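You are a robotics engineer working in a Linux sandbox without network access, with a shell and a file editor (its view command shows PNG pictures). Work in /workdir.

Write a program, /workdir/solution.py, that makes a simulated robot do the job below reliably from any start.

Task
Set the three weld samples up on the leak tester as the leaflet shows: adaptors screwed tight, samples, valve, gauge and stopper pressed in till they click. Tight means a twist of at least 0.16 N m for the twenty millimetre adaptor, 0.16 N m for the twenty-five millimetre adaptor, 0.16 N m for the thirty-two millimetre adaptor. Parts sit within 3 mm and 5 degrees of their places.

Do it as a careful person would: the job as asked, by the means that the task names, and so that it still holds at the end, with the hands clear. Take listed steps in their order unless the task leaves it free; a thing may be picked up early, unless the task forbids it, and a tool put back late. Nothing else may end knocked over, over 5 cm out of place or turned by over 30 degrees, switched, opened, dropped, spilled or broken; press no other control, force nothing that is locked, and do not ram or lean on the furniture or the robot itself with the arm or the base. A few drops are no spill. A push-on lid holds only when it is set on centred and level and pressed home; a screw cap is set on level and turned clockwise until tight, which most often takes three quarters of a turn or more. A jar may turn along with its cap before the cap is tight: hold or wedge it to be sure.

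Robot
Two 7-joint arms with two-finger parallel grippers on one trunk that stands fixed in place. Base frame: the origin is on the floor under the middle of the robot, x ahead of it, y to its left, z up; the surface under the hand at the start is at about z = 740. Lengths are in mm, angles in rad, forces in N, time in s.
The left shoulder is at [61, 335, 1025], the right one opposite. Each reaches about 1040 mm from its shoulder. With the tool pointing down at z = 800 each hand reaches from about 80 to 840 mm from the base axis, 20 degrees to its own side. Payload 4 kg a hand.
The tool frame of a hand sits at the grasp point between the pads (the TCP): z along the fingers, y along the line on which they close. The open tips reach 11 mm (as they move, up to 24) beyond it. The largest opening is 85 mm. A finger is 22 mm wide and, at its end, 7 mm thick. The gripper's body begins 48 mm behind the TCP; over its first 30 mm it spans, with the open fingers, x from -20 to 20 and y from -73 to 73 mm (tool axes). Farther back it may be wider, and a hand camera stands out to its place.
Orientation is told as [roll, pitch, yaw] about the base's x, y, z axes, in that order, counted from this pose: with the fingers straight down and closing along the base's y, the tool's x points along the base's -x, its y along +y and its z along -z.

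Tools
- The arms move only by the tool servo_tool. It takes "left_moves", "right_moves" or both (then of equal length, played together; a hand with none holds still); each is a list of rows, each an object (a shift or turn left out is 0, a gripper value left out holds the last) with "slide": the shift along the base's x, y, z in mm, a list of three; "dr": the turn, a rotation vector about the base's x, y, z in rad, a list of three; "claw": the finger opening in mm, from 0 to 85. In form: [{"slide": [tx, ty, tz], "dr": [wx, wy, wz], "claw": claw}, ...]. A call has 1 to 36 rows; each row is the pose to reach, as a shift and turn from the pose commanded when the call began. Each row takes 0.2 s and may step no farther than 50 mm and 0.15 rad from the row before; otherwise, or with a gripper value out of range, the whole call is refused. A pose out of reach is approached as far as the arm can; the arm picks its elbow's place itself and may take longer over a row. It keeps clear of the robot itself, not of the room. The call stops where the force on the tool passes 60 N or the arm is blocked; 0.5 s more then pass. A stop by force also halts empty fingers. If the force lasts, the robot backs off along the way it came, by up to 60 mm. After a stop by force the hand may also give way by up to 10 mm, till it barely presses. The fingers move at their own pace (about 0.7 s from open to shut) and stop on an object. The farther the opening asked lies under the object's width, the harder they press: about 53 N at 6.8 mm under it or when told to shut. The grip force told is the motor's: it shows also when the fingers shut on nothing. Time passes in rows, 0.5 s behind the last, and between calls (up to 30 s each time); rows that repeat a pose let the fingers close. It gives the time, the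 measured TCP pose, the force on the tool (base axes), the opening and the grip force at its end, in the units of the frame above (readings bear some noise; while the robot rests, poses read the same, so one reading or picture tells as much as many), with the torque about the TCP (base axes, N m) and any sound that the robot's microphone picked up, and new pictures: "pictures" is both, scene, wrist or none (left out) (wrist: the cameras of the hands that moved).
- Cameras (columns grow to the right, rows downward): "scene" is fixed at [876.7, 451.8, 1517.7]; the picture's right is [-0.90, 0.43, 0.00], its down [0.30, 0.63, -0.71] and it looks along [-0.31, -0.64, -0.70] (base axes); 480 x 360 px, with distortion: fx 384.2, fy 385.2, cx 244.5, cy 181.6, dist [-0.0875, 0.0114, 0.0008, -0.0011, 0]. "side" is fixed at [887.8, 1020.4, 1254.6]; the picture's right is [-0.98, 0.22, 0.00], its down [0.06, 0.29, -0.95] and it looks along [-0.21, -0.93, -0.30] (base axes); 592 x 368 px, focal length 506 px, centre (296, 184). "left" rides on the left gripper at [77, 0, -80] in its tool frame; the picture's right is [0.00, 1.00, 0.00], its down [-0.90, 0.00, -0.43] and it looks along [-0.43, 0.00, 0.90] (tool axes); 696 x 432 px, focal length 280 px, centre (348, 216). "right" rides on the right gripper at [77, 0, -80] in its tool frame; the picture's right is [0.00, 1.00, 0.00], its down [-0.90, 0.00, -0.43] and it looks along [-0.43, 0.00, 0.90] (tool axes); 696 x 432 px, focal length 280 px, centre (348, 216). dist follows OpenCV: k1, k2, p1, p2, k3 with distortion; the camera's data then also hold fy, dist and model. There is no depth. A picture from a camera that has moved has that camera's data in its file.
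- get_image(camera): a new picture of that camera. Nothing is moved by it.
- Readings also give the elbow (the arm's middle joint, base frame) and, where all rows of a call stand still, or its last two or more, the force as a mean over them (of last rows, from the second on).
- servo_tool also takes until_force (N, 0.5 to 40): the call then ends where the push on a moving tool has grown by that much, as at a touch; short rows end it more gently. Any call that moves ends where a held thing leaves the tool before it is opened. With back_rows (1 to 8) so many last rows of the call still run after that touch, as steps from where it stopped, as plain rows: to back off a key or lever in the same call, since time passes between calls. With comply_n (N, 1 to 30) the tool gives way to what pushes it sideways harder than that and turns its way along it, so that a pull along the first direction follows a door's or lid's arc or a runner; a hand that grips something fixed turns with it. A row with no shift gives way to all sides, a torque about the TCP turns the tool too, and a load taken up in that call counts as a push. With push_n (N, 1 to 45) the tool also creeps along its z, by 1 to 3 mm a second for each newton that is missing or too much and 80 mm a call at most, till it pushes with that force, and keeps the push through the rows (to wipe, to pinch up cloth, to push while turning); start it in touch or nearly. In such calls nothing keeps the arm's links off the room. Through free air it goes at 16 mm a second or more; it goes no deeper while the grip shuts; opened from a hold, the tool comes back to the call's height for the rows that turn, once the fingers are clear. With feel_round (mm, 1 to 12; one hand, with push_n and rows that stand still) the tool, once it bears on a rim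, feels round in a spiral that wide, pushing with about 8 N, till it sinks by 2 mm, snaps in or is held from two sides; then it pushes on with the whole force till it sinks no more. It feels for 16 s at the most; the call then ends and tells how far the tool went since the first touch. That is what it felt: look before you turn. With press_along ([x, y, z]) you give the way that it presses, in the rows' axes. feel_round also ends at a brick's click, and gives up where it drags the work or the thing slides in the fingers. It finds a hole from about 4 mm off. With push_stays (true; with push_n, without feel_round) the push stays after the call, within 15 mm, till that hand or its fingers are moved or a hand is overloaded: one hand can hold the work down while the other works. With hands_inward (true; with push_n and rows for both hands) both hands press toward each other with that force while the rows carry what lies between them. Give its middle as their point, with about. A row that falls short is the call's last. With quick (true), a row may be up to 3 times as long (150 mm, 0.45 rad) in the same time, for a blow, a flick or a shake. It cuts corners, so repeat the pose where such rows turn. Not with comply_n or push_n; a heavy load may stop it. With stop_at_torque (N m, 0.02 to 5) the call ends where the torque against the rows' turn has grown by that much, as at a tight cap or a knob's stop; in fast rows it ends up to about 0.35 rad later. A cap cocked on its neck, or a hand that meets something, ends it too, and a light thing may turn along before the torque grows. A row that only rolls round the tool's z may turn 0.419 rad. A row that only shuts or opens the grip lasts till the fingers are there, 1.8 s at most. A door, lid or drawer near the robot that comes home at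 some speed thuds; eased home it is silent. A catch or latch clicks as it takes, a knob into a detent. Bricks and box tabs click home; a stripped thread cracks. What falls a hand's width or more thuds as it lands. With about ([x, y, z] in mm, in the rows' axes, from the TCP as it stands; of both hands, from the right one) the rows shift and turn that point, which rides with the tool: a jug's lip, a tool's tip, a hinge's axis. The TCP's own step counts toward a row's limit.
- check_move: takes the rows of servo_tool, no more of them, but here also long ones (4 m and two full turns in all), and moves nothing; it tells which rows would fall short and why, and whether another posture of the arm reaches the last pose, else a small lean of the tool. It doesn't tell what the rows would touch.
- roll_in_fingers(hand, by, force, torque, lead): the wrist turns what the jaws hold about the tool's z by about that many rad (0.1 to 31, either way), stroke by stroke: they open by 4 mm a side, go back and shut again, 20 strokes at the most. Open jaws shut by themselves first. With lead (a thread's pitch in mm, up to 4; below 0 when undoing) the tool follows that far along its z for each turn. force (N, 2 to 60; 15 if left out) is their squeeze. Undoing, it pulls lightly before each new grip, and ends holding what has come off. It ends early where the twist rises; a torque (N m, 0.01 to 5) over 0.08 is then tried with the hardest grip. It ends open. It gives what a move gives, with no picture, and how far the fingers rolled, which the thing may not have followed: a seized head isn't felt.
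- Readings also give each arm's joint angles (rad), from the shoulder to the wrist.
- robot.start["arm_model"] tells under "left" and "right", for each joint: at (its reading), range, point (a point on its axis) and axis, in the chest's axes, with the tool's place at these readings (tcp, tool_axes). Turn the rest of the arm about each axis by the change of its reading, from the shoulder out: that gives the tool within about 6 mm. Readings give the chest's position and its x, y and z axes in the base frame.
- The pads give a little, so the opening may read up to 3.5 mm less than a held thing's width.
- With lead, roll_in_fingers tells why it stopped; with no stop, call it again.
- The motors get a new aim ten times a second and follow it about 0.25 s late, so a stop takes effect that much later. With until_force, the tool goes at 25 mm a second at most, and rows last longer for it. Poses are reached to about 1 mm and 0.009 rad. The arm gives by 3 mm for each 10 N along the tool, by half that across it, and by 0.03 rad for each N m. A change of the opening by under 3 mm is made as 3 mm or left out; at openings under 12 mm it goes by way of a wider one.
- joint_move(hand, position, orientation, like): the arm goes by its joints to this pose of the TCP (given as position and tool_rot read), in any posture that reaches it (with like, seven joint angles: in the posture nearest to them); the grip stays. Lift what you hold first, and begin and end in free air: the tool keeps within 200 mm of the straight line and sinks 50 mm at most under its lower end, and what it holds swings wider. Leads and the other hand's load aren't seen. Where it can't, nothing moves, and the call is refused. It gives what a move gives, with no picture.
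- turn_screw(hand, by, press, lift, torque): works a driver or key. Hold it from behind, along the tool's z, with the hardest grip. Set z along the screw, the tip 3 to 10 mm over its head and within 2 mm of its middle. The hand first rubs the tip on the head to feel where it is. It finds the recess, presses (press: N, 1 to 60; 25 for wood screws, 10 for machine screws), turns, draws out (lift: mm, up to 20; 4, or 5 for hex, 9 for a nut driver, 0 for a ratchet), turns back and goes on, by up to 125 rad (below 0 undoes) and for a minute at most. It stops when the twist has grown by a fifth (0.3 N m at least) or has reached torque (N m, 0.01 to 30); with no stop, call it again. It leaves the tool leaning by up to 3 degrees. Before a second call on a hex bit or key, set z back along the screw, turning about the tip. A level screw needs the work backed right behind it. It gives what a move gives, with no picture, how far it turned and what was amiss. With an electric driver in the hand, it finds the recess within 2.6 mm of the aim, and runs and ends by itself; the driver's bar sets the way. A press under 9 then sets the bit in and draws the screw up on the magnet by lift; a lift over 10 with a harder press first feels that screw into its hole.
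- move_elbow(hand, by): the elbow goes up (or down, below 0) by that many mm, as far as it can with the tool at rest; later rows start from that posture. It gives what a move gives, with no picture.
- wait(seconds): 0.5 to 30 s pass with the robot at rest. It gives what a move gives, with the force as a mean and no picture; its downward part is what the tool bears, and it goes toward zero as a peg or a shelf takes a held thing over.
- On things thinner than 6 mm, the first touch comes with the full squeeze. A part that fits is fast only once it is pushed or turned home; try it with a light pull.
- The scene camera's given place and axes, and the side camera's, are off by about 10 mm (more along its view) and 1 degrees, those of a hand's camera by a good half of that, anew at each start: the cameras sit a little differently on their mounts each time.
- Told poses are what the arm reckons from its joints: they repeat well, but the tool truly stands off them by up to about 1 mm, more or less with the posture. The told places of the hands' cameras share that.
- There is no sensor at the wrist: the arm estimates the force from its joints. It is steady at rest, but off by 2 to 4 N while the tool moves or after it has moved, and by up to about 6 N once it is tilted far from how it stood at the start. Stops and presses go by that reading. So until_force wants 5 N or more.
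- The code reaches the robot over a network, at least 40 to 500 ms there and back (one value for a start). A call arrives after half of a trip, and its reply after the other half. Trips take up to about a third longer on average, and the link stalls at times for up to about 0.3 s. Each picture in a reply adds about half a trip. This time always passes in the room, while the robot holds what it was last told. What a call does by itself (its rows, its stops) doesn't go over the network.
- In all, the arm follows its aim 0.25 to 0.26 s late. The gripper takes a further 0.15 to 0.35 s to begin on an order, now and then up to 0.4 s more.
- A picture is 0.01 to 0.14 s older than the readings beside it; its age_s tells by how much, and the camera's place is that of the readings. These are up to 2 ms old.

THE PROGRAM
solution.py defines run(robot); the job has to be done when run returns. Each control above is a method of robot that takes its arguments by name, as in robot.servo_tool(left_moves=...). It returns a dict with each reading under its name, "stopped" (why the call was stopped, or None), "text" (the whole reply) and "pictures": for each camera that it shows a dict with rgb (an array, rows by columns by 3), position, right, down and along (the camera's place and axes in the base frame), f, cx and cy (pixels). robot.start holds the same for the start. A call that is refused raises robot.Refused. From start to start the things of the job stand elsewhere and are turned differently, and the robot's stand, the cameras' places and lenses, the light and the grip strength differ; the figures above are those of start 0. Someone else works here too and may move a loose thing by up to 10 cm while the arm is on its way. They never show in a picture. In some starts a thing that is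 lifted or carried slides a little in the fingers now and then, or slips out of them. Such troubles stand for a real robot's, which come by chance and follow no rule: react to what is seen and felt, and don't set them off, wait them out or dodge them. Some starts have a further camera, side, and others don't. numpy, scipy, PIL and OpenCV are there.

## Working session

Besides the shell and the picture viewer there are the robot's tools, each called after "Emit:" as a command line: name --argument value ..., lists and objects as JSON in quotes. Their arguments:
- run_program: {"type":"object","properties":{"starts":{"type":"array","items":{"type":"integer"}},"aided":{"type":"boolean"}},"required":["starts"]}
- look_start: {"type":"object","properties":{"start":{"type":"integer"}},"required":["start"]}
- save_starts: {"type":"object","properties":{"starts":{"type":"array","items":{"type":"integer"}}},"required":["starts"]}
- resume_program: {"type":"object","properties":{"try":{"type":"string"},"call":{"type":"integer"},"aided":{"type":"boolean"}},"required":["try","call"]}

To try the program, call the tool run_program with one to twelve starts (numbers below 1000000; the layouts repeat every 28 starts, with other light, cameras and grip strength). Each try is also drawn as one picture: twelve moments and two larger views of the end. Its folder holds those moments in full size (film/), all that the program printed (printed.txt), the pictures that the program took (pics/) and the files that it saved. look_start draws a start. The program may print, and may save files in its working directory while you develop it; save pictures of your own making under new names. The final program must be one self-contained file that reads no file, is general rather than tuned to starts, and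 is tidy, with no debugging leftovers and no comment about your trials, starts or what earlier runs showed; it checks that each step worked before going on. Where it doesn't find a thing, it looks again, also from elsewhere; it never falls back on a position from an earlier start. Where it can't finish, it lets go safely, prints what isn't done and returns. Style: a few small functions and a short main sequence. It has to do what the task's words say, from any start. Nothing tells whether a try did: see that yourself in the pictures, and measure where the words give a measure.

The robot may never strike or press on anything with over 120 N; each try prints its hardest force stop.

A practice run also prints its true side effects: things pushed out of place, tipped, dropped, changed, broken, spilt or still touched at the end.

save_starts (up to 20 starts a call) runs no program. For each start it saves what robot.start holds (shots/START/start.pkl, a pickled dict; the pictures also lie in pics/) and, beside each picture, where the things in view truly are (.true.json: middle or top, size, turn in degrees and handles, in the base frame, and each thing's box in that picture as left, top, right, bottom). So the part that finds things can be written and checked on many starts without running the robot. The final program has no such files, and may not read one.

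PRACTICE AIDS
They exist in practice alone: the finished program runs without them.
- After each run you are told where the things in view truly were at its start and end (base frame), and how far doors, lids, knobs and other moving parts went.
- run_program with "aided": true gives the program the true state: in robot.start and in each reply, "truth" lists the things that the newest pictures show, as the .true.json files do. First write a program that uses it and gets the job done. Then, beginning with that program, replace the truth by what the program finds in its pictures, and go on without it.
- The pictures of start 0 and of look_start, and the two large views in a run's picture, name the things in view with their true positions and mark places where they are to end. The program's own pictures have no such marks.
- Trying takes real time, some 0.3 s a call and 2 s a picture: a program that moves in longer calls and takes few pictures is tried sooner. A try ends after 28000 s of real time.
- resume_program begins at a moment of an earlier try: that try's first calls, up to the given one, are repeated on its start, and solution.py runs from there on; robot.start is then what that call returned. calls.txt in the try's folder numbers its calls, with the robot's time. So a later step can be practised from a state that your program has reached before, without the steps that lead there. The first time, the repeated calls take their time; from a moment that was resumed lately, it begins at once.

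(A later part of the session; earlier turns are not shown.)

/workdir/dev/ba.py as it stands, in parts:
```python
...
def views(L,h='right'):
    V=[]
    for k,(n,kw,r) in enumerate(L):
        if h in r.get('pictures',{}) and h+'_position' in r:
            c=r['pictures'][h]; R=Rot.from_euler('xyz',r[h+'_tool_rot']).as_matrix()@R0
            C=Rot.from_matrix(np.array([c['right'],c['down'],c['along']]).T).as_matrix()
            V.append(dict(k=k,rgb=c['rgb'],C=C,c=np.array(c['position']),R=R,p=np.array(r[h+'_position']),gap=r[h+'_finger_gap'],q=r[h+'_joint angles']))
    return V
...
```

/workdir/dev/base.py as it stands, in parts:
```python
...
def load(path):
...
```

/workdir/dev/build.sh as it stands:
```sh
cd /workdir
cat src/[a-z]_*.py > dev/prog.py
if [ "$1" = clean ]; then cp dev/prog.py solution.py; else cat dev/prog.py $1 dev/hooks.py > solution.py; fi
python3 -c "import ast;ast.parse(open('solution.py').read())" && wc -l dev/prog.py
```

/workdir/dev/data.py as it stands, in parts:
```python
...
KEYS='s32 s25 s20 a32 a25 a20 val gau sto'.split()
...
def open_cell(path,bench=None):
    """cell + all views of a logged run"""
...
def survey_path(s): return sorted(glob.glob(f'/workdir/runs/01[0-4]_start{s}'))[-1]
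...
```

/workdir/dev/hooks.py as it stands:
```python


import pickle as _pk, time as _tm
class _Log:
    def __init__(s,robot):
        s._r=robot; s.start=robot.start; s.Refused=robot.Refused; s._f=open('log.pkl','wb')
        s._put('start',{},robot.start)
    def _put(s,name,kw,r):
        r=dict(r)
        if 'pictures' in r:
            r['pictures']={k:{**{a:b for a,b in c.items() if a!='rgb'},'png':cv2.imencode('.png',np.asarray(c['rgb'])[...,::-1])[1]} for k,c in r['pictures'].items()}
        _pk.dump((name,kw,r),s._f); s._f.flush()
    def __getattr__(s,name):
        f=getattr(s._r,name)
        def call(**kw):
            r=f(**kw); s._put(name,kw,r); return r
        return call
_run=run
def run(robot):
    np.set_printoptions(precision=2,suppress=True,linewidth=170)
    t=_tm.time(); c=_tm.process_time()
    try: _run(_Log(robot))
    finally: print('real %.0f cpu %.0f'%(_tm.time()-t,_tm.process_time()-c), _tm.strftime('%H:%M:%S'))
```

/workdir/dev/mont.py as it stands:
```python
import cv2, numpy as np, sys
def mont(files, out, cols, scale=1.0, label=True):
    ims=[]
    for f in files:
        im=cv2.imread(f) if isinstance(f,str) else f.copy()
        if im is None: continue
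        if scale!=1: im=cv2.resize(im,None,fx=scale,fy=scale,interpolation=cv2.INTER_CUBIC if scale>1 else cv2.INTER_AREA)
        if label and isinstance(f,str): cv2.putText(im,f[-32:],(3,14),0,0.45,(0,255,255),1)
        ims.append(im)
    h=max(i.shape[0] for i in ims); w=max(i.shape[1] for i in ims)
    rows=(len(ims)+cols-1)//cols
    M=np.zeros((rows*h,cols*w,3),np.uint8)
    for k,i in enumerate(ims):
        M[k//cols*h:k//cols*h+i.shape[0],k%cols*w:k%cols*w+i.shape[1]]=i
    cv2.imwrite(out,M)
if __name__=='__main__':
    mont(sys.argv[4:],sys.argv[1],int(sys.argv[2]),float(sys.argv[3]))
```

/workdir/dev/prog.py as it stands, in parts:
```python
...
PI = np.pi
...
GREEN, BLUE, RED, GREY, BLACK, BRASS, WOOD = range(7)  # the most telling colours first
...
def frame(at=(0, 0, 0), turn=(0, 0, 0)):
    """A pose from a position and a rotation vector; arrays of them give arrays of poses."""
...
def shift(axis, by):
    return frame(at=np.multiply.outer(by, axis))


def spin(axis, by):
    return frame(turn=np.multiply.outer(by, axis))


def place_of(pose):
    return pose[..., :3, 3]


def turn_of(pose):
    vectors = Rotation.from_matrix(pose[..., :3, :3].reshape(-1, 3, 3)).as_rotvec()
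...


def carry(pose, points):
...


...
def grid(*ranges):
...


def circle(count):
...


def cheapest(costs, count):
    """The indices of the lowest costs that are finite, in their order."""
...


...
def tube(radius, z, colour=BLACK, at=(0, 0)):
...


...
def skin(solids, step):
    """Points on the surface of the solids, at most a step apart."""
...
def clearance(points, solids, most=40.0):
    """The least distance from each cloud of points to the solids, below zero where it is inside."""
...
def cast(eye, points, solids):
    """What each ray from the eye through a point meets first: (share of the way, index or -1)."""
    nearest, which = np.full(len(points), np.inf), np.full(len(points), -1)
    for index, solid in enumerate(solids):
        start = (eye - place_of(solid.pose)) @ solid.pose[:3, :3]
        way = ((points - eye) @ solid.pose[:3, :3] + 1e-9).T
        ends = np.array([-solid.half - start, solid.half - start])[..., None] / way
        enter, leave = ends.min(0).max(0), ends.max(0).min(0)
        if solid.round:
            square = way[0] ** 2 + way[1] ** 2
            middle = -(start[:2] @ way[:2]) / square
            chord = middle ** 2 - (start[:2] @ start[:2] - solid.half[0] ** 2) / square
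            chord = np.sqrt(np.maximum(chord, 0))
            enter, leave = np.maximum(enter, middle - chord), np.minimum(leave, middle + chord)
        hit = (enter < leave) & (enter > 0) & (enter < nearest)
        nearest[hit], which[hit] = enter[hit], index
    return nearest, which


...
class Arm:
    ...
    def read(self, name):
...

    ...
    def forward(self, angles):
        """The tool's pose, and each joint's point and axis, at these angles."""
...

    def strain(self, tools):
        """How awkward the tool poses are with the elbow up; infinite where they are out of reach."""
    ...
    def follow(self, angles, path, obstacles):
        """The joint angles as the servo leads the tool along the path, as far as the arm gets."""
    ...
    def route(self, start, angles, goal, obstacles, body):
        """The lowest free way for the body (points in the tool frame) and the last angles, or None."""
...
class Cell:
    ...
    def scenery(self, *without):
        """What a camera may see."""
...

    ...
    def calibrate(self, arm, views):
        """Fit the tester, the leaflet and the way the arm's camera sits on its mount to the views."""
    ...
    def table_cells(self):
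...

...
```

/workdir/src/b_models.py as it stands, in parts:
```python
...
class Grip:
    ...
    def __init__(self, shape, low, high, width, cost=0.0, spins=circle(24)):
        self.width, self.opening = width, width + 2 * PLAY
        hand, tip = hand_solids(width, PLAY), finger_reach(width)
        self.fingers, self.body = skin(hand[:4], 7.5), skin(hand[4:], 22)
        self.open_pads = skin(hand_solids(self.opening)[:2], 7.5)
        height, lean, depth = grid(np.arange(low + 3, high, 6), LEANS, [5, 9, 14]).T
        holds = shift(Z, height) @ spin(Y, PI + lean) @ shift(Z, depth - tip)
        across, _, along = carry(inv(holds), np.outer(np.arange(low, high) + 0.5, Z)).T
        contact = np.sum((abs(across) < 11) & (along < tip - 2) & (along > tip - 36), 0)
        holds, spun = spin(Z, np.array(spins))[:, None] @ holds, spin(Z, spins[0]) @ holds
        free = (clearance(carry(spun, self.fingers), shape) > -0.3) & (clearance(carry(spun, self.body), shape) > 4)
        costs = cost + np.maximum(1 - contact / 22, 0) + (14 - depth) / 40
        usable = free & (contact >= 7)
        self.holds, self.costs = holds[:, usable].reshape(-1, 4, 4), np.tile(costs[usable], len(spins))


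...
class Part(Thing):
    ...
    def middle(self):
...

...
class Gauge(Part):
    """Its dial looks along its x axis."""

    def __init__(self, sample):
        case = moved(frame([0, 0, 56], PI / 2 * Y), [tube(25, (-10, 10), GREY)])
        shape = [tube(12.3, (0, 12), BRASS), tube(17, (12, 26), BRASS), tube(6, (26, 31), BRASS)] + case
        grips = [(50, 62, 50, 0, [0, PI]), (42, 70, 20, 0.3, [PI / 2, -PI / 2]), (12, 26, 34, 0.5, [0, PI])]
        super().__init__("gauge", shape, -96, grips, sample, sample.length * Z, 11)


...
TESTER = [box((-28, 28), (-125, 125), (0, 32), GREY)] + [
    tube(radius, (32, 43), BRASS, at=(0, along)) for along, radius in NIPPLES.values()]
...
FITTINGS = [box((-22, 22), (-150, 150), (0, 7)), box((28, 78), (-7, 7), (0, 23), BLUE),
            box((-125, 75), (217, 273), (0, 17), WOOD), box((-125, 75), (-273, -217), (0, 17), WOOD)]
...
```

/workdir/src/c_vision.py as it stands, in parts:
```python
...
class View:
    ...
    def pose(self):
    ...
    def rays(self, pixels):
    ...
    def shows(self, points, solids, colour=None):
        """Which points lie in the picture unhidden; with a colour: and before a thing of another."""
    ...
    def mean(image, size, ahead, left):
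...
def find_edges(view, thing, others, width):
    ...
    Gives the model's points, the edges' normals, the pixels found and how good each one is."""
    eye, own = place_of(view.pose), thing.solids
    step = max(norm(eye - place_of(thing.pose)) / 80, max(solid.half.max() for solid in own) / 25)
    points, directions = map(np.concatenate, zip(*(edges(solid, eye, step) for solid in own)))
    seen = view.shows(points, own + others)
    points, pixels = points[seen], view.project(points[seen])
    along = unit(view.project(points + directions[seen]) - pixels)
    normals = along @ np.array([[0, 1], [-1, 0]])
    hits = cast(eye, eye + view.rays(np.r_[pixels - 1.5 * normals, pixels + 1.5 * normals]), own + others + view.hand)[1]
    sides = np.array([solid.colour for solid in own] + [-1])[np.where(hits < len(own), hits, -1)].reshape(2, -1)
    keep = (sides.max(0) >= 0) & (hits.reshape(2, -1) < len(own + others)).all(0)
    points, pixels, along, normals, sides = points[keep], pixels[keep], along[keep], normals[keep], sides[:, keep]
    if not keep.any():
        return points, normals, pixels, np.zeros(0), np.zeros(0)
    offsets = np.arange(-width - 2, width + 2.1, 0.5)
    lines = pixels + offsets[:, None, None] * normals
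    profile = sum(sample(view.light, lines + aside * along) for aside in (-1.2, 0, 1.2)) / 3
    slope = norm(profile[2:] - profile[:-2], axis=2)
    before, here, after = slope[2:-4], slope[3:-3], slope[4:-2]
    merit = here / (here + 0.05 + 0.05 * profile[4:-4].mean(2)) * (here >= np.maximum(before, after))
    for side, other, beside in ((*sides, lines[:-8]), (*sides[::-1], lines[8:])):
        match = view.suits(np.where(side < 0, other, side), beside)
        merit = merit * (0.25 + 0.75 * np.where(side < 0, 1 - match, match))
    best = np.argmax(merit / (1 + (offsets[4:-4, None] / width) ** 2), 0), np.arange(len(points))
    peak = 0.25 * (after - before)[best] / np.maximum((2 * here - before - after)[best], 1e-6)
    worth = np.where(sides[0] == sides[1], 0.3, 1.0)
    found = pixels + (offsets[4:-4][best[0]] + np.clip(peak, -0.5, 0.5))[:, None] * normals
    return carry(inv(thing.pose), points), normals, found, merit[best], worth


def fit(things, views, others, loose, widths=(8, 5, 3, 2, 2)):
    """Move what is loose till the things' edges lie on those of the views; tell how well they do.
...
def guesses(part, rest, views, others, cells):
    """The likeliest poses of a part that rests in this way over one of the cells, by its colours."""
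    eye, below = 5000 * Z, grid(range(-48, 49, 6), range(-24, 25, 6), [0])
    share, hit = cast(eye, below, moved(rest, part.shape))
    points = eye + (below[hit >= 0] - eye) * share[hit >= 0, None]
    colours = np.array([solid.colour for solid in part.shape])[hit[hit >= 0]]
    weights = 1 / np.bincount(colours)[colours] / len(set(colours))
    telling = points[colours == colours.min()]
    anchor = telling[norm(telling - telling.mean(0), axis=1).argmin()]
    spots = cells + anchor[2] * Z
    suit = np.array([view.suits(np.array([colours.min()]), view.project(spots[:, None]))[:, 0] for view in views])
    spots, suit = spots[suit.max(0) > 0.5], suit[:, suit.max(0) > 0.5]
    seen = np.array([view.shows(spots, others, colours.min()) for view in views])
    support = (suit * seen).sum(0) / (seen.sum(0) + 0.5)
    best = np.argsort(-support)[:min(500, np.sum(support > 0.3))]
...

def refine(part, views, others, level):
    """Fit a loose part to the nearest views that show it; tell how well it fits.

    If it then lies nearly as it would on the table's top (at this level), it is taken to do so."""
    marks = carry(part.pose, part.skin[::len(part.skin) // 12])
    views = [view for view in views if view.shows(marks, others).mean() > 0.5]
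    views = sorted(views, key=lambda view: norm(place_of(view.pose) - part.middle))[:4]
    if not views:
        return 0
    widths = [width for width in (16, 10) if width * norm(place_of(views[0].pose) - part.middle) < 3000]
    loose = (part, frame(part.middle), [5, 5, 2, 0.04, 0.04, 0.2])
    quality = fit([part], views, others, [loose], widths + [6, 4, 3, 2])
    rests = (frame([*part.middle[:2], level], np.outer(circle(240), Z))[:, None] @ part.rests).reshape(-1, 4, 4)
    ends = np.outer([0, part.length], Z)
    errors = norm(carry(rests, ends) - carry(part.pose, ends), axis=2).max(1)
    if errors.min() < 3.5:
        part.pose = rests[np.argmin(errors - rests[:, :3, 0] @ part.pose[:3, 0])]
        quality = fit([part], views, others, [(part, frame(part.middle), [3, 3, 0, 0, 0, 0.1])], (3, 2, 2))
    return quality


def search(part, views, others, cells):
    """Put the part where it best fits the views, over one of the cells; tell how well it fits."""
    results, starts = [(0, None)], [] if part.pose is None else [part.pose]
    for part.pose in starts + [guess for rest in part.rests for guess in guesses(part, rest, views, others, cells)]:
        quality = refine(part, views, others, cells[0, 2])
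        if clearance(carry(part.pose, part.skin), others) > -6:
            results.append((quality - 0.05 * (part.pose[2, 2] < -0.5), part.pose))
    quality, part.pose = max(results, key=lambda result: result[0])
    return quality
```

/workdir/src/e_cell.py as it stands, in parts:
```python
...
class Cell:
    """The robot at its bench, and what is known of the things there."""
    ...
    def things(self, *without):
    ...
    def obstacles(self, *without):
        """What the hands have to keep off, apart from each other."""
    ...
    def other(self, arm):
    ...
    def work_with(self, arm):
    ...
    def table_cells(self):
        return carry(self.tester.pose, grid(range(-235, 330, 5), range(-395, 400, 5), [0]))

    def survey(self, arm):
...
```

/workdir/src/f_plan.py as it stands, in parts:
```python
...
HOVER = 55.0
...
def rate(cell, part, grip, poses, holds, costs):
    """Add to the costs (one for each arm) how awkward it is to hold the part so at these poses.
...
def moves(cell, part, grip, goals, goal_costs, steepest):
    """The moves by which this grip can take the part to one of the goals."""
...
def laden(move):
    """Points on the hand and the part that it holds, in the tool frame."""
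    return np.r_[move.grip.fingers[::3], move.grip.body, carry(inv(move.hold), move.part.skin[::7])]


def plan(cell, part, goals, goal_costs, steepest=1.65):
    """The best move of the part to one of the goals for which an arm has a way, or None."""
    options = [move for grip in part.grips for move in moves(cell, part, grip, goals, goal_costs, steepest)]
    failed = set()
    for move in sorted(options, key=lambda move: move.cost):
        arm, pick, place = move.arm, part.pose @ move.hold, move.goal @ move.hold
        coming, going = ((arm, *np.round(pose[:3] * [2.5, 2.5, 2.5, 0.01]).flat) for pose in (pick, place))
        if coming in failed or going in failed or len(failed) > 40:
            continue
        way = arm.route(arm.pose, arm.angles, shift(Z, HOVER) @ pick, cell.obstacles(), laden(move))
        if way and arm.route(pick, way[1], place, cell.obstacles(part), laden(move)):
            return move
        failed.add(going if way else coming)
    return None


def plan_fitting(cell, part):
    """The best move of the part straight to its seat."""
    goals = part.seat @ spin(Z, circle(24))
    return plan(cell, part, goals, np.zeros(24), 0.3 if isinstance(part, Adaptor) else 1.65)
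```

View /workdir/dev/m.png

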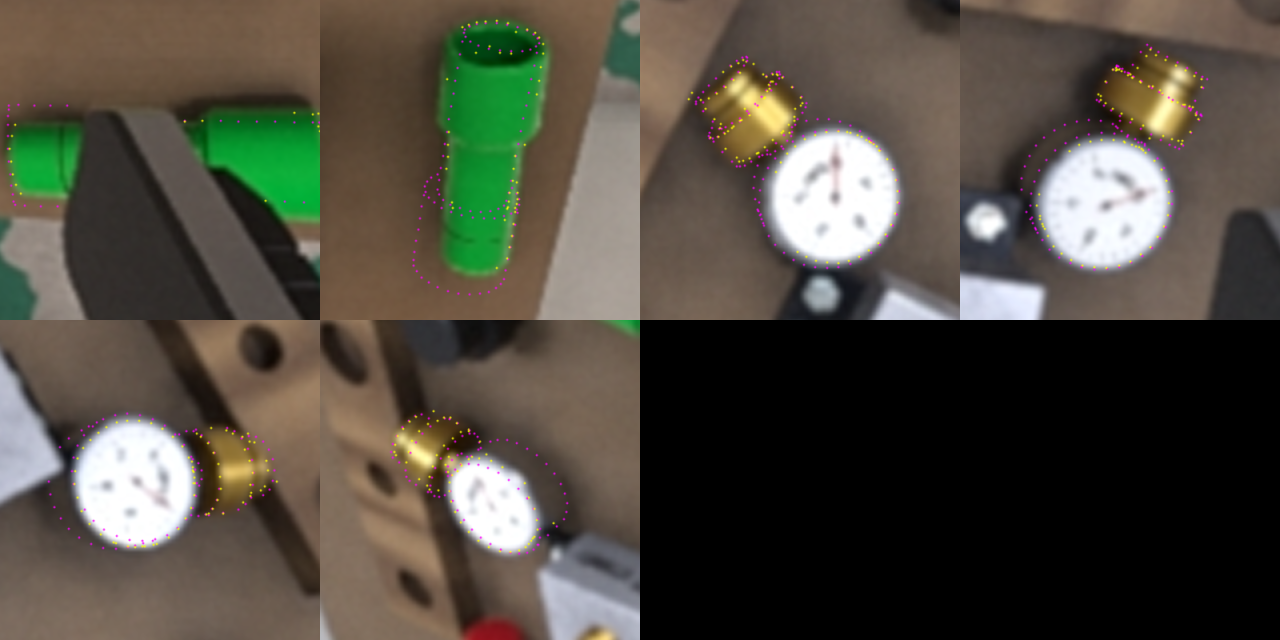

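```bash
cd /workdir; python3 - <<'E'
s=open('src/c_vision.py').read()
a=s.index('def search(')
s=s[:a]+'''def search(part, views, others, cells):
    """Put the part where it best fits the views, over one of the cells; tell how well it fits."""
    def attempt(start):
        part.pose = start
        quality = refine(part, views, others, cells[0, 2])
        room = clearance(carry(part.pose, part.skin), others)
        results.append((quality * (room > -6) - 0.05 * (part.pose[2, 2] < -0.5), part.pose))
        results.sort(key=lambda result: -result[0])

    results, known = [], [] if part.pose is None else [part.pose]
    for start in known + [guess for rest in part.rests for guess in guesses(part, rest, views, others, cells)]:
        attempt(start)
    if not results:
        return 0
    part.pose = results[0][1]
    if abs(part.pose[2, 2]) < 0.5:
        attempt(frame(part.middle, PI * Z) @ frame(-part.middle) @ part.pose)
    search.results = results  # DEV
    quality, part.pose = results[0]
    return quality


'''
old=s[s.index("    hits = cast(eye, eye + view.rays(np.r_"):s.index("    offsets = np.arange(")]
new='''    solids = own + others
    hits = cast(eye, eye + view.rays(np.r_[pixels - 1.5 * normals, pixels + 1.5 * normals]), solids + view.hand)[1]
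    hits = hits.reshape(2, -1)
    colours = np.array([solid.colour for solid in solids + view.hand] + [-1])[hits]
    sides = np.where(hits < len(own), colours, -1)
    keep = (sides.max(0) >= 0) & (hits.max(0) < len(solids))
    points, pixels, along, normals, sides = points[keep], pixels[keep], along[keep], normals[keep], sides[:, keep]
    worth = np.where(colours[0] == colours[1], 0.3, 1.0)[keep]
    if not keep.any():
        return points, normals, pixels, worth, worth
'''
s=s.replace(old,new).replace("    worth = np.where(sides[0] == sides[1], 0.3, 1.0)\n","")
s=s.replace('''    points = eye + (below[hit >= 0] - eye) * share[hit >= 0, None]
    colours = np.array([solid.colour for solid in part.shape])[hit[hit >= 0]]
''','''    colours = np.array([solid.colour for solid in part.shape] + [WOOD])[hit]
    points = eye + (below[colours != WOOD] - eye) * share[colours != WOOD, None]
    colours = colours[colours != WOOD]
''')
open('src/c_vision.py','w').write(s)
s=open('src/b_models.py').read()
s=s.replace('''    """Its dial looks along its x axis."""''','''    """Its dial looks along its x axis; its bright rim mirrors the table."""''')
s=s.replace("[tube(25, (-10, 10), GREY)])","[tube(25, (-9, 9), WOOD), tube(24, (-10, 10), GREY)])")
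open('src/b_models.py','w').write(s)
E
sh dev/build.sh
```

```text
891 dev/prog.py
```

Emit:
run_program --starts '[17,23,25,26]' --aided true

```text
start 17: the program ran to its end; ended at 50 s after 18 calls; force stops 0; side effects: none; picture: runs/014_start17/film.png
truly, at the start (base frame, mm): twenty millimetre adaptor middle [300.0, 579.0, 756.0], turned -14.0 degrees; twenty millimetre weld sample middle [399.0, 694.0, 755.0], turned 110.0 degrees; bleed valve middle [266.0, 232.0, 755.0], turned 88.0 degrees; twenty-five millimetre adaptor middle [255.0, 852.0, 756.0], turned 63.0 degrees; twenty-five millimetre weld sample middle [543.0, 857.0, 756.0], turned 53.0 degrees; pressure gauge middle [357.0, 477.0, 755.0], turned 144.0 degrees; thirty-two millimetre adaptor middle [328.0, 377.0, 756.0], turned -82.0 degrees; thirty-two millimetre weld sample middle [472.0, 576.0, 759.0], turned -163.0 degrees; blanking stopper middle [418.0, 198.0, 760.0], turned -26.0 degrees; leaflet middle [635.0, 560.0, 873.0], turned -86.0 degrees
truly, at the end (base frame, mm): twenty millimetre adaptor middle [300.0, 579.0, 756.0], turned -14.0 degrees; twenty millimetre weld sample middle [399.0, 694.0, 755.0], turned 110.0 degrees; bleed valve middle [266.0, 232.0, 755.0], turned 88.0 degrees; twenty-five millimetre adaptor middle [255.0, 852.0, 756.0], turned 63.0 degrees; twenty-five millimetre weld sample middle [543.0, 857.0, 756.0], turned 53.0 degrees; pressure gauge middle [357.0, 477.0, 755.0], turned 144.0 degrees; thirty-two millimetre adaptor middle [328.0, 377.0, 756.0], turned -82.0 degrees; thirty-two millimetre weld sample middle [472.0, 576.0, 759.0], turned -163.0 degrees; blanking stopper middle [418.0, 198.0, 760.0], turned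 -26.0 degrees
calibrated left 6 0.58
[] [-1.04  0.64  0.74  1.49 -0.47  1.75 -1.31]
real 59 cpu 12 13:24:30

start 23: the program ran to its end; ended at 53 s after 17 calls; force stops 0; side effects: none; picture: runs/014_start23/film.png
truly, at the start (base frame, mm): twenty millimetre adaptor middle [409.0, 84.0, 756.0], turned 177.0 degrees; twenty millimetre weld sample middle [572.0, 139.0, 754.0], turned 105.0 degrees; bleed valve middle [428.0, -170.0, 755.0], turned -39.0 degrees; twenty-five millimetre adaptor middle [792.0, 337.0, 756.0], turned -166.0 degrees; twenty-five millimetre weld sample middle [701.0, 172.0, 756.0], turned 121.0 degrees; pressure gauge middle [526.0, -263.0, 755.0], turned -60.0 degrees; thirty-two millimetre adaptor middle [646.0, -69.0, 756.0], turned -149.0 degrees; thirty-two millimetre weld sample middle [813.0, 136.0, 759.0], turned 49.0 degrees; blanking stopper middle [467.0, -11.0, 760.0], turned 90.0 degrees; leaflet middle [790.0, -118.0, 873.0], turned -135.0 degrees
truly, at the end (base frame, mm): twenty millimetre adaptor middle [409.0, 84.0, 756.0], turned 177.0 degrees; twenty millimetre weld sample middle [572.0, 139.0, 754.0], turned 105.0 degrees; bleed valve middle [428.0, -170.0, 755.0], turned -39.0 degrees; twenty-five millimetre adaptor middle [792.0, 337.0, 756.0], turned -166.0 degrees; twenty-five millimetre weld sample middle [701.0, 172.0, 756.0], turned 121.0 degrees; pressure gauge middle [526.0, -263.0, 755.0], turned -60.0 degrees; thirty-two millimetre adaptor middle [646.0, -69.0, 756.0], turned -149.0 degrees; thirty-two millimetre weld sample middle [813.0, 136.0, 759.0], turned 49.0 degrees; blanking stopper middle [467.0, -11.0, 760.0], turned 90.0 degrees
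calibrated left 6 0.66
[] [-0.18  0.6  -0.65  1.18  0.05  1.55  2.63]
real 62 cpu 14 13:24:34

start 25: the program ran to its end; ended at 45 s after 16 calls; force stops 0; side effects: none; picture: runs/014_start25/film.png
truly, at the start (base frame, mm): twenty millimetre adaptor middle [537.0, -215.0, 756.0], turned 86.0 degrees; twenty millimetre weld sample middle [622.0, 245.0, 753.0], turned 135.0 degrees; bleed valve middle [398.0, -123.0, 755.0], turned 58.0 degrees; twenty-five millimetre adaptor middle [536.0, 158.0, 756.0], turned 123.0 degrees; twenty-five millimetre weld sample middle [712.0, 330.0, 756.0], turned 101.0 degrees; pressure gauge middle [486.0, 100.0, 755.0], turned -130.0 degrees; thirty-two millimetre adaptor middle [795.0, 100.0, 756.0], turned -167.0 degrees; thirty-two millimetre weld sample middle [784.0, 215.0, 759.0], turned 22.0 degrees; blanking stopper middle [677.0, -17.0, 760.0], turned 156.0 degrees; leaflet middle [852.0, -59.0, 873.0], turned -133.0 degrees
truly, at the end (base frame, mm): twenty millimetre adaptor middle [537.0, -215.0, 756.0], turned 86.0 degrees; twenty millimetre weld sample middle [622.0, 245.0, 753.0], turned 135.0 degrees; bleed valve middle [398.0, -123.0, 755.0], turned 58.0 degrees; twenty-five millimetre adaptor middle [536.0, 158.0, 756.0], turned 123.0 degrees; twenty-five millimetre weld sample middle [712.0, 330.0, 756.0], turned 101.0 degrees; pressure gauge middle [486.0, 100.0, 755.0], turned -130.0 degrees; thirty-two millimetre adaptor middle [795.0, 100.0, 756.0], turned -167.0 degrees; thirty-two millimetre weld sample middle [784.0, 215.0, 759.0], turned 22.0 degrees; blanking stopper middle [677.0, -17.0, 760.0], turned 156.0 degrees
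calibrated left 6 0.65
[] [ 0.41  0.41  0.72  1.58 -0.64  1.41 -2.77]
real 60 cpu 14 13:24:31

start 26: the program ran to its end; ended at 52 s after 19 calls; force stops 0; side effects: none; picture: runs/014_start26/film.png
truly, at the start (base frame, mm): twenty millimetre adaptor middle [558.0, 66.0, 756.0], turned -49.0 degrees; twenty millimetre weld sample middle [671.0, 221.0, 754.0], turned 170.0 degrees; bleed valve middle [468.0, -58.0, 755.0], turned 57.0 degrees; twenty-five millimetre adaptor middle [410.0, 12.0, 756.0], turned 173.0 degrees; twenty-five millimetre weld sample middle [557.0, 162.0, 756.0], turned 97.0 degrees; pressure gauge middle [461.0, -235.0, 755.0], turned 21.0 degrees; thirty-two millimetre adaptor middle [461.0, 72.0, 756.0], turned -144.0 degrees; thirty-two millimetre weld sample middle [894.0, 227.0, 759.0], turned -12.0 degrees; blanking stopper middle [337.0, -118.0, 760.0], turned 145.0 degrees; leaflet middle [782.0, -83.0, 873.0], turned -137.0 degrees
truly, at the end (base frame, mm): twenty millimetre adaptor middle [558.0, 66.0, 756.0], turned -49.0 degrees; twenty millimetre weld sample middle [671.0, 221.0, 754.0], turned 170.0 degrees; bleed valve middle [468.0, -58.0, 755.0], turned 57.0 degrees; twenty-five millimetre adaptor middle [410.0, 12.0, 756.0], turned 173.0 degrees; twenty-five millimetre weld sample middle [557.0, 162.0, 756.0], turned 97.0 degrees; pressure gauge middle [461.0, -235.0, 755.0], turned 21.0 degrees; thirty-two millimetre adaptor middle [461.0, 72.0, 756.0], turned -144.0 degrees; thirty-two millimetre weld sample middle [894.0, 227.0, 759.0], turned -12.0 degrees; blanking stopper middle [337.0, -118.0, 760.0], turned 145.0 degrees; leaflet middle [782.0, -83.0, 873.0], turned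 -137.0 degrees
calibrated left 6 0.53
[] [-0.2   0.63 -0.65  1.13  0.07  1.59  2.67]
real 59 cpu 12 13:24:31
```

```bash
cd /workdir/dev; mkdir -p cells; cat > t11.py <<'E'
from data import *
for s in range(28)[int(sys.argv[1])::int(sys.argv[2])]:
    cell,views,T,L=open_cell(survey_path(s)); views=[v for v in views if v.arm is views[0].arm][:6]
    P.print=lambda *a:None; cell.calibrate(views[0].arm,views); out=f'{s:2d}'
    for k,p in cell.by.items():
        q=search(p,views,cell.scenery(p),cell.table_cells())
        if p.pose is None: out+=f' {k}:NONE'; continue
        ends=np.outer([0,p.length],Z)
        sec=max([r[0] for r in P.search.results if norm(carry(r[1],ends)-carry(p.pose,ends),axis=1).max()>10]+[0])
        e=p.middle-T[k]['centre']; tilt=np.degrees(np.arccos(p.pose[2,2]))-T[k]['tilt']
        out+=f' {k}:{q*100:.0f}/{sec*100:.0f}'+(f'!({e[0]:.0f},{e[1]:.0f},{e[2]:.0f};{tilt:.0f})' if norm(e)>3 or abs(tilt)>3 else '')
    print(out,flush=True)
    pickle.dump((cell.tester.pose,cell.leaflet.pose,[p.pose for p in cell.parts],views[0].arm.side,L[0][2]|{'pictures':{}},L[views[-1].k][2]|{'pictures':{}}),open(f'cells/{s}.pkl','wb'))
E
export OMP_NUM_THREADS=1 OPENBLAS_NUM_THREADS=1; python3 t11.py 0 2 > o0.txt 2>&1 & python3 t11.py 1 2 > o1.txt 2>&1; wait; sort -n o0.txt o1.txt
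```

```text
  e=p.middle-T[k]['centre']; tilt=np.degrees(np.arccos(p.pose[2,2]))-T[k]['tilt']
  e=p.middle-T[k]['centre']; tilt=np.degrees(np.arccos(p.pose[2,2]))-T[k]['tilt']
 0 s32:44/25 s25:48/29 s20:55/24 a32:41/13!(0,-3,0;0) a25:31/17 a20:31/16 val:30/18 gau:42/31 sto:39/32
/workdir/dev/t11.py:10: RuntimeWarning: invalid value encountered in arccos
/workdir/dev/t11.py:10: RuntimeWarning: invalid value encountered in arccos
 1 s32:44/23 s25:43/22 s20:53/24 a32:32/13 a25:33/18 a20:33/10 val:38/13 gau:34/10 sto:46/37
 2 s32:49/29 s25:53/28 s20:50/24 a32:49/16 a25:44/17 a20:42/21 val:44/16 gau:48/11 sto:33/32!(0,-1,-5;0)
 3 s32:55/27 s25:55/26 s20:49/22 a32:43/22 a25:48/19 a20:42/15 val:41/12 gau:45/29 sto:54/46
 4 s32:59/40 s25:58/27 s20:56/29 a32:49/18 a25:50/21 a20:49/13 val:43/12 gau:42/34 sto:44/40
 5 s32:46/24 s25:57/24 s20:47/23 a32:39/17 a25:40/15 a20:39/13 val:42/22 gau:37/26 sto:44/38
 6 s32:62/30 s25:70/33 s20:65/29 a32:47/20 a25:49/21 a20:50/15 val:51/15 gau:45/15 sto:55/50
 7 s32:48/23 s25:55/23 s20:57/22 a32:40/19 a25:46/28 a20:47/15 val:45/13 gau:40/11 sto:46/38
 8 s32:63/28 s25:61/31 s20:59/25 a32:47/17 a25:44/24 a20:45/21 val:49/20 gau:55/24 sto:54/47
 9 s32:54/26 s25:56/30 s20:64/21 a32:53/22 a25:49/20 a20:46/14 val:43/23 gau:49/16 sto:52/44
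10 s32:59/32 s25:62/30 s20:61/31 a32:51/17 a25:45/22 a20:47/24 val:48/13 gau:55/18 sto:57/50
11 s32:45/26 s25:47/24 s20:51/24 a32:42/21 a25:43/16 a20:38/16 val:35/18 gau:37/25 sto:48/41
12 s32:43/24 s25:46/26 s20:51/24 a32:32/17 a25:40/15 a20:35/14 val:37/13 gau:46/12 sto:42/35
13 s32:53/25 s25:64/32 s20:56/26 a32:43/16 a25:46/23 a20:46/17 val:46/20 gau:48/11 sto:50/42
14 s32:56/28 s25:54/30 s20:56/25 a32:48/18 a25:46/19 a20:40/14 val:37/13 gau:46/40 sto:50/42
15 s32:50/27 s25:47/26 s20:54/25 a32:44/14 a25:41/17 a20:39/15 val:34/12 gau:47/11 sto:43/38
16 s32:48/23 s25:48/32 s20:40/22 a32:36/23 a25:37/17 a20:42/13 val:42/25 gau:42/15 sto:43/38
17 s32:58/34 s25:58/27 s20:59/29!(-1,-0,-1;-5) a32:44/19 a25:44/19 a20:43/21 val:51/25 gau:46/32 sto:54/50
18 s32:46/23 s25:58/30 s20:51/22 a32:37/17 a25:42/13 a20:36/14 val:40/7 gau:41/11 sto:42/35
19 s32:49/22 s25:54/28 s20:53/12!(-1,-1,-1;4) a32:41/10 a25:35/17 a20:37/16 val:42/24 gau:48/37 sto:46/41
20 s32:47/24 s25:48/21 s20:56/24 a32:49/16 a25:39/18 a20:37/11 val:43/21 gau:46/12 sto:44/37
21 s32:43/25 s25:56/25 s20:44/23 a32:41/15 a25:37/16 a20:34/14 val:42/15 gau:31/22 sto:39/32
22 s32:53/29 s25:58/29 s20:66/29 a32:41/15 a25:42/21 a20:45/16 val:48/15 gau:46/11 sto:51/45
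23 s32:63/28 s25:67/31 s20:62/27 a32:54/19 a25:49/28 a20:47/17 val:44/14 gau:54/38 sto:54/47
24 s32:54/31 s25:52/32 s20:54/24 a32:34/17 a25:49/23 a20:42/22 val:43/11 gau:47/41 sto:45/39
25 s32:55/29 s25:62/29 s20:62/25 a32:46/19 a25:46/27 a20:50/17 val:48/17 gau:44/30 sto:57/47
26 s32:44/26 s25:48/25 s20:53/23 a32:37/17 a25:35/16 a20:37/20 val:39/18 gau:49/13 sto:44/36
27 s32:48/21 s25:46/23 s20:54/25 a32:47/24 a25:48/20 a20:43/14 val:39/18 gau:47/10 sto:52/44
```

```bash
cd /workdir; python3 - <<'E'
s=open('src/c_vision.py').read()
a=s.index('def refine('); b=s.index('def search(')
s=s[:a]+'''def refine(part, views, others):
    """Fit a loose part to the nearest views that show it; tell how well it fits.

    If it fits about as well resting on the flat top under it, it is taken to do so."""
    marks = carry(part.pose, part.skin[::len(part.skin) // 12])
    views = [view for view in views if view.shows(marks, others).mean() > 0.5]
    views = sorted(views, key=lambda view: norm(place_of(view.pose) - part.middle))[:4]
    if not views:
        return 0
    widths = [width for width in (16, 10) if width * norm(place_of(views[0].pose) - part.middle) < 3000]
    loose = (part, frame(part.middle), [5, 5, 3, 0.05, 0.05, 0.2])
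    quality = fit([part], views, others, [loose], widths + [6, 4, 3, 2])
    free, ends = part.pose, np.outer([0, part.length], Z)
    ground = part.middle - Z * min(cast(part.middle, [part.middle - Z], others)[0][0], 1000)
    rests = (frame(ground, np.outer(circle(240), Z))[:, None] @ part.rests).reshape(-1, 4, 4)
    errors = norm(carry(rests, ends) - carry(free, ends), axis=2).max(1)
    if errors.min() < 4:
        part.pose = rests[np.argmin(errors - rests[:, :3, 0] @ free[:3, 0])]
        resting = fit([part], views, others, [(part, frame(part.middle), [3, 3, 0, 0, 0, 0.1])], (3, 2, 2))
        if resting > 0.85 * quality and clearance(carry(part.pose, part.skin), others) > -2:
            return resting
    part.pose = free
    return quality


'''+s[b:]
s=s.replace("refine(part, views, others, cells[0, 2])","refine(part, views, others)")
s=s.replace("way = ((points - eye) @","way = ((np.asarray(points) - eye) @")
open('src/c_vision.py','w').write(s)
s=open('src/e_cell.py').read()
s=s.replace('''        return carry(self.tester.pose, grid(range(-235, 330, 5), range(-395, 400, 5), [0]))
''','''        """Places on the table, and on what is fixed to it."""
        cells = grid(range(-235, 330, 5), range(-395, 400, 5), [0])
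        share = np.minimum(cast(1e5 * Z, cells, TESTER[:1] + FITTINGS)[0], 1)
        return carry(self.tester.pose, cells + np.outer(1e5 * (1 - share), Z))
''')
open('src/e_cell.py','w').write(s)
s=open('src/c_vision.py').read()
s=s.replace("cast(part.middle, [part.middle - Z], others)","cast(part.middle, part.middle[None] - Z, others)")
open('src/c_vision.py','w').write(s)
s=open('src/f_plan.py').read()
a=s.index('def plan(cell')
s=s[:a]+'''def plan(cell, part, goals, goal_costs, steepest=1.65):
    """The best move of the part to one of the goals for which an arm has a way, or None."""
    options = [move for grip in part.grips for move in moves(cell, part, grip, goals, goal_costs, steepest)]
    failed = set()
    for move in sorted(options, key=lambda move: move.cost):
        arm, pick, place = move.arm, part.pose @ move.hold, move.goal @ move.hold
        coming, going = ((arm, *np.round(pose[:3] * [2.5, 2.5, 2.5, 0.01]).flat) for pose in (pick, place))
        if coming in failed or going in failed or len(failed) > 40:
            continue
        parked = cell.other(arm).solids if arm is cell.arm else []
        way = arm.route(arm.pose, arm.angles, shift(Z, HOVER) @ pick, cell.obstacles() + parked, move.grip.hand)
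        if way and arm.route(pick, way[1], place, cell.obstacles(part) + parked, laden(move)):
            return move
        failed.add(going if way else coming)
    return None


def plan_fitting(cell, part):
    """The best move of the part straight to its seat; the gauge's dial should look to the front."""
    heading = turn_of(cell.tester.pose)[2]
    askew = circle(24) - PI
    costs = (askew != 0) * (1.5 + 0.2 * abs(askew)) * isinstance(part, Gauge)
    goals = part.seat @ spin(Z, heading + PI + askew)
    return plan(cell, part, goals, costs, 0.3 if isinstance(part, Adaptor) else 1.65)


def plan_clearing(cell, part):
    """The best move of the part to another free place, from where it will be handy to take."""
    spots = carry(cell.tester.pose, grid(range(-180, -70, 25), range(-325, 330, 25), [0]))
    room = clearance(spots[:, None] + 5 * Z, cell.things(part), 110)
    usable = (room > part.length / 2 + 20) & (norm((spots - part.middle)[:, :2], axis=1) > 40)
    spot_costs = np.where(usable, (110 - room) / 60 + norm(spots - place_of(part.seat), axis=1) / 400, np.inf)
    squat, upright = isinstance(part, (Adaptor, Stopper)), part.pose[2, 2] > 0.9
    standing, _, lying = part.rests
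    attitudes = [(standing, 0, 0)] * (squat or upright) + [
        (lying @ spin(Z, over), -PI / 4 * np.cos(over), 3 * squat) for over in (0, PI)] * (not upright)
    goals, goal_costs, grip = [], [], part.grips[0]
    for attitude, lean, cost in attitudes:
        chosen = cheapest(spot_costs, 40)
        poses = (frame(spots[chosen, None], np.outer(circle(12), Z)) @ attitude).reshape(-1, 4, 4)
        wanted = spin(Z, PI * (lean > 0)) @ spin(Y, PI - abs(lean))
        hold = grip.holds[np.argmin(norm((grip.holds - wanted)[:, :3, :3], axis=(1, 2)) + grip.costs / 20)]
        holds, costs = np.broadcast_to(shift(attitude[2, :3], 8) @ hold, poses.shape), np.repeat(spot_costs[chosen], 12)
        index, costs = rate(cell, part, grip, poses, holds, costs[:, None] + cost)
        best = cheapest(costs.min(1), 60)
        goals, goal_costs = goals + list(poses[index[best]]), goal_costs + list(costs.min(1)[best])
    return plan(cell, part, np.array(goals), np.array(goal_costs)) if goals else None


'''
s=s.replace("np.r_[move.grip.fingers[::3], move.grip.body, carry(","np.r_[move.grip.hand, carry(")
open('src/f_plan.py','w').write(s)
s=open('src/b_models.py').read()
s=s.replace('''        self.open_pads =''','''        self.hand = np.r_[self.fingers[::3], self.body]
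        self.open_pads =''')
open('src/b_models.py','w').write(s)
E
sh dev/build.sh; cat > dev/bed.py <<'E'
from data import *
class Mock(Fake):
    def __init__(s,start): s.start=start
def bed(s):
    tp,lp,pp,side,start,last=pickle.load(open(f'/workdir/dev/cells/{s}.pkl','rb'))
    old=P.guess_bench,P.View; P.guess_bench=lambda v:tp; P.View=lambda *a:None
    start=dict(start,pictures={k:None for k in('scene','left','right')}); cell=Cell(Mock(start)); P.guess_bench,P.View=old
    cell.link.reading=dict(last); cell.leaflet.pose=lp
    for p,q in zip(cell.parts,pp): p.pose=q
    cell.by=dict(zip(KEYS,cell.parts)); cell.key={p:k for k,p in cell.by.items()}
    cell.arm=[a for a in cell.arms if a.side==side][0]; cell.arm.calibrated=True
    def setarm(arm,pose,angles):
        r=cell.link.reading; r[arm.side+'_position']=place_of(pose); r[arm.side+'_joint angles']=angles
        r[arm.side+'_tool_rot']=Rotation.from_matrix((pose@spin(Y,PI))[:3,:3]).as_euler('xyz')
    for arm in cell.arms:
        def run(path,claw=None,arm=arm):
            tr=arm.follow(arm.angles,np.r_[[arm.pose],path],[]); assert len(tr)==len(path)+1,'follow'
            setarm(arm,path[-1],tr[-1])
        def raise_elbow(arm=arm):
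            a=arm.angles
            if abs(a[2])<=0.8: return
            for _ in range(60):
                tool,pts,ax=arm.forward(a); J=np.c_[np.cross(ax,place_of(tool)-pts)/1000,ax]
                n=np.linalg.svd(J.T)[2][-1]; up=sum(n[i]*np.cross(ax[i],pts[3]-pts[i])[2] for i in range(3))
                if abs(up)<8: break
                b=a+0.05*n*np.sign(up)
                if (b<arm.model['range'][:,0]+.05).any() or (b>arm.model['range'][:,1]-.05).any(): break
                a=b
            setarm(arm,arm.pose,a)
        arm.run=run; arm.raise_elbow=raise_elbow
    cell.setarm=setarm
    return cell
def act(cell,m):
    arm,part=m.arm,m.part; pick,place=part.pose@m.hold,m.goal@m.hold
    w=arm.route(arm.pose,arm.angles,shift(Z,HOVER)@pick,cell.obstacles(),m.grip.hand)
    w=arm.route(pick,w[1],place,cell.obstacles(part),laden(m))
    up=shift(Z,50)@place; tr=arm.follow(w[1],[up,up],[]); cell.setarm(arm,*((up,tr[-1]) if tr else (place,w[1]))); part.pose=m.goal; arm.raise_elbow()
def desc(cell,m):
    a,b=m.part.pose@m.hold,m.goal@m.hold
    return f"{cell.key[m.part]}{m.arm.side[0].upper()}{m.part.grips.index(m.grip)}:{m.cost:.1f}({np.degrees(np.arccos(min(1,-a[2,2]))):.0f},{np.degrees(np.arccos(min(1,-b[2,2]))):.0f})"
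E
cat > dev/t18.py <<'E'
from bed import *
for s in ([int(x) for x in sys.argv[1].split(',')] if ',' in sys.argv[1] else range(28)[int(sys.argv[1])::2]):
    cell=bed(s); out=f'{s:2d}'; t=time.time(); n=0
    for step in cell.steps:
        for it in range(12):
            todo=[p for p in step if not p.done]
            if not todo: break
            m=None
            for kind,f in (('',plan_fitting),('CLR ',plan_clearing)):
                for p in todo:
                    m=f(cell,p); n+=1
                    if m: break
                if m: break
            if not m:
                out+=' STUCK:'+','.join(cell.key[p] for p in todo)
                for p in todo: p.pose=p.seat; p.done=True
                break
            if m.arm is not cell.arm:
                cell.work_with(m.arm); m.arm.calibrated=True; out+=' |'; continue
            out+=' '+kind+desc(cell,m); act(cell,m)
            if not kind: m.part.done=not isinstance(m.part,Gauge) or m.goal[:3,0]@cell.tester.pose[:3,0]<-0.99
    print(out,f'{(time.time()-t)/n:.1f}s x{n}',flush=True)
E
cd dev; export OMP_NUM_THREADS=1 OPENBLAS_NUM_THREADS=1; python3 t11.py 0 2 > o0.txt 2>&1 & python3 t11.py 1 2 > o1.txt 2>&1; wait; sort -n o0.txt o1.txt | grep '!'; python3 t18.py 0,6
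```

```text
926 dev/prog.py
 0 s32:45/25 s25:48/29 s20:55/24 a32:42/13!(0,-3,0;0) a25:32/17 a20:31/25 val:30/18 gau:43/31 sto:39/32
19 s32:49/22 s25:53/28 s20:54/18!(-1,-1,-0;3) a32:41/12 a25:35/17 a20:37/21 val:42/24 gau:48/37 sto:46/41Traceback (most recent call last):
  File "/workdir/dev/t18.py", line 11, in <module>
    m=f(cell,p); n+=1
  File "/workdir/dev/prog.py", line 906, in plan_clearing
    attitudes = [(standing, 0, 0)] * (squat or upright) + [
                ~~~~~~~~~~~~~~~~~~~^~~~~~~~~~~~~~~~~~~~
TypeError: can't multiply sequence by non-int of type 'numpy.bool'
```

```bash
cd /workdir; sed -i 's/part.pose\[2, 2\] > 0.9$/bool(part.pose[2, 2] > 0.9)/' src/f_plan.py; sh dev/build.sh; cd dev; export OMP_NUM_THREADS=1 OPENBLAS_NUM_THREADS=1; timeout 500 python3 t18.py 0,6
```

```text
926 dev/prog.py
 0 a25R0:0.1(0,0) a20R0:0.3(0,0) STUCK:a32 s32R0:0.7(35,50) | s25L0:1.0(11,75) STUCK:s20 valL1:2.0(29,60) stoL1:1.5(16,16) STUCK:gau 0.1s x16
 6 a32R0:0.3(8,8) a25R0:0.3(0,0) a20R0:0.1(0,0) s32R0:1.7(29,60) | s20L0:3.4(16,90) STUCK:s25 valL1:2.1(1,90) | | gauL0:2.0(36,60) | stoR1:1.0(0,0) 0.2s x16/workdir/dev/t18.py:20: UserWarning: Gimbal lock detected. Setting third angle to zero since it is not possible to uniquely determine all angles.
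  out+=' '+kind+desc(cell,m); act(cell,m)
/workdir/dev/bed.py:37: UserWarning: Gimbal lock detected. Setting third angle to zero since it is not possible to uniquely determine all angles.
  up=shift(Z,50)@place; tr=arm.follow(w[1],[up,up],[]); cell.setarm(arm,*((up,tr[-1]) if tr else (place,w[1]))); part.pose=m.goal; arm.raise_elbow()
```

```bash
cd /workdir/dev; cat > t19.py <<'E'
from bed import *
import warnings; warnings.simplefilter('ignore')
s=int(sys.argv[1]); cell=bed(s); p=cell.by[sys.argv[2]]
for k in sys.argv[3:]: cell.by[k].pose=cell.by[k].seat
print('part',carry(inv(cell.tester.pose),carry(p.pose,np.outer([0,p.length],Z))).ravel(),'leaflet',place_of(inv(cell.tester.pose)@cell.leaflet.pose))
for g in p.grips:
    tools=p.pose@g.holds; st=np.array([a.strain(tools) for a in cell.arms]).min(0); ok=np.isfinite(st)&(tools[:,2,2]<0)
    tools=tools[ok]; ob=cell.obstacles(p)
    if not ok.any(): print('unreachable'); continue
    f=clearance(carry(tools,g.fingers),ob,7); b=clearance(carry(tools,g.body),ob,25)
    own=clearance(carry(inv(p.pose)@shift(Z,np.array([[6],[16],[30]]))@tools,g.open_pads),p.shape).min(0)
    print(len(g.holds),'reach',ok.sum(),'fingers',(f>1.5).sum(),'body',(b>6).sum(),'own',(own>1.5).sum(),'f&b',((f>1.5)&(b>6)).sum(),'all',((f>1.5)&(b>6)&(own>1.5)).sum(),'best f',f[(b>6)&(own>1.5)].max(initial=-99),'best b',b[(f>1.5)&(own>1.5)].max(initial=-99))
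om=P.moves
def mv(*a):
    r=om(*a); print('moves',len(r),len(a[3])); return r
P.moves=mv
for a in cell.arms:
    def route(st,an,goal,ob,body,a=a,o=a.route):
        r=o(st,an,goal,ob,body); print(a.side[0],int(bool(r)),end=' '); return r
    a.route=route
for f in (plan_fitting,plan_clearing):
    m=f(cell,p); print(m and desc(cell,m))
E
python3 t19.py 0 a32; python3 t19.py 0 s20;  python3 t19.py 0 gau;  python3 t19.py 6 s25
```

```text
part [189.79 270.33  -0.   189.79 270.33  32.1 ] leaflet [225.73 -11.95   0.01]
8784 reach 536 fingers 274 body 0 own 536 f&b 0 all 0 best f -99.0 best b -5.793701
moves 0 24
None
moves 0 60
None
part [108.87 210.84   9.95  26.18 197.98  17.21] leaflet [225.73 -11.95   0.01]
8112 reach 2904 fingers 0 body 306 own 220 f&b 0 all 0 best f -1.1002197 best b -99.0
2640 reach 326 fingers 0 body 90 own 12 f&b 0 all 0 best f -3.4161377 best b -99.0
moves 0 24
moves 0 24
None
None
part [  57.13  -53.95   19.62  111.73 -113.08   11.16] leaflet [225.73 -11.95   0.01]
250 reach 120 fingers 16 body 18 own 120 f&b 4 all 4 best f 4.6912537 best b 12.091248
508 reach 60 fingers 0 body 0 own 0 f&b 0 all 0 best f -99.0 best b -99.0
170 reach 90 fingers 58 body 30 own 90 f&b 28 all 28 best f 7.0 best b 20.4628
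moves 0 24
moves 0 24
moves 0 24
None
None
part [103.27 203.95  12.46   7.74 197.38  19.31] leaflet [219.96  17.68  -0.  ]
7824 reach 3928 fingers 0 body 559 own 386 f&b 0 all 0 best f 0.8973999 best b -99.0
4176 reach 1542 fingers 0 body 373 own 180 f&b 0 all 0 best f -2.199524 best b -99.0
moves 0 24
moves 0 24
None
None
```

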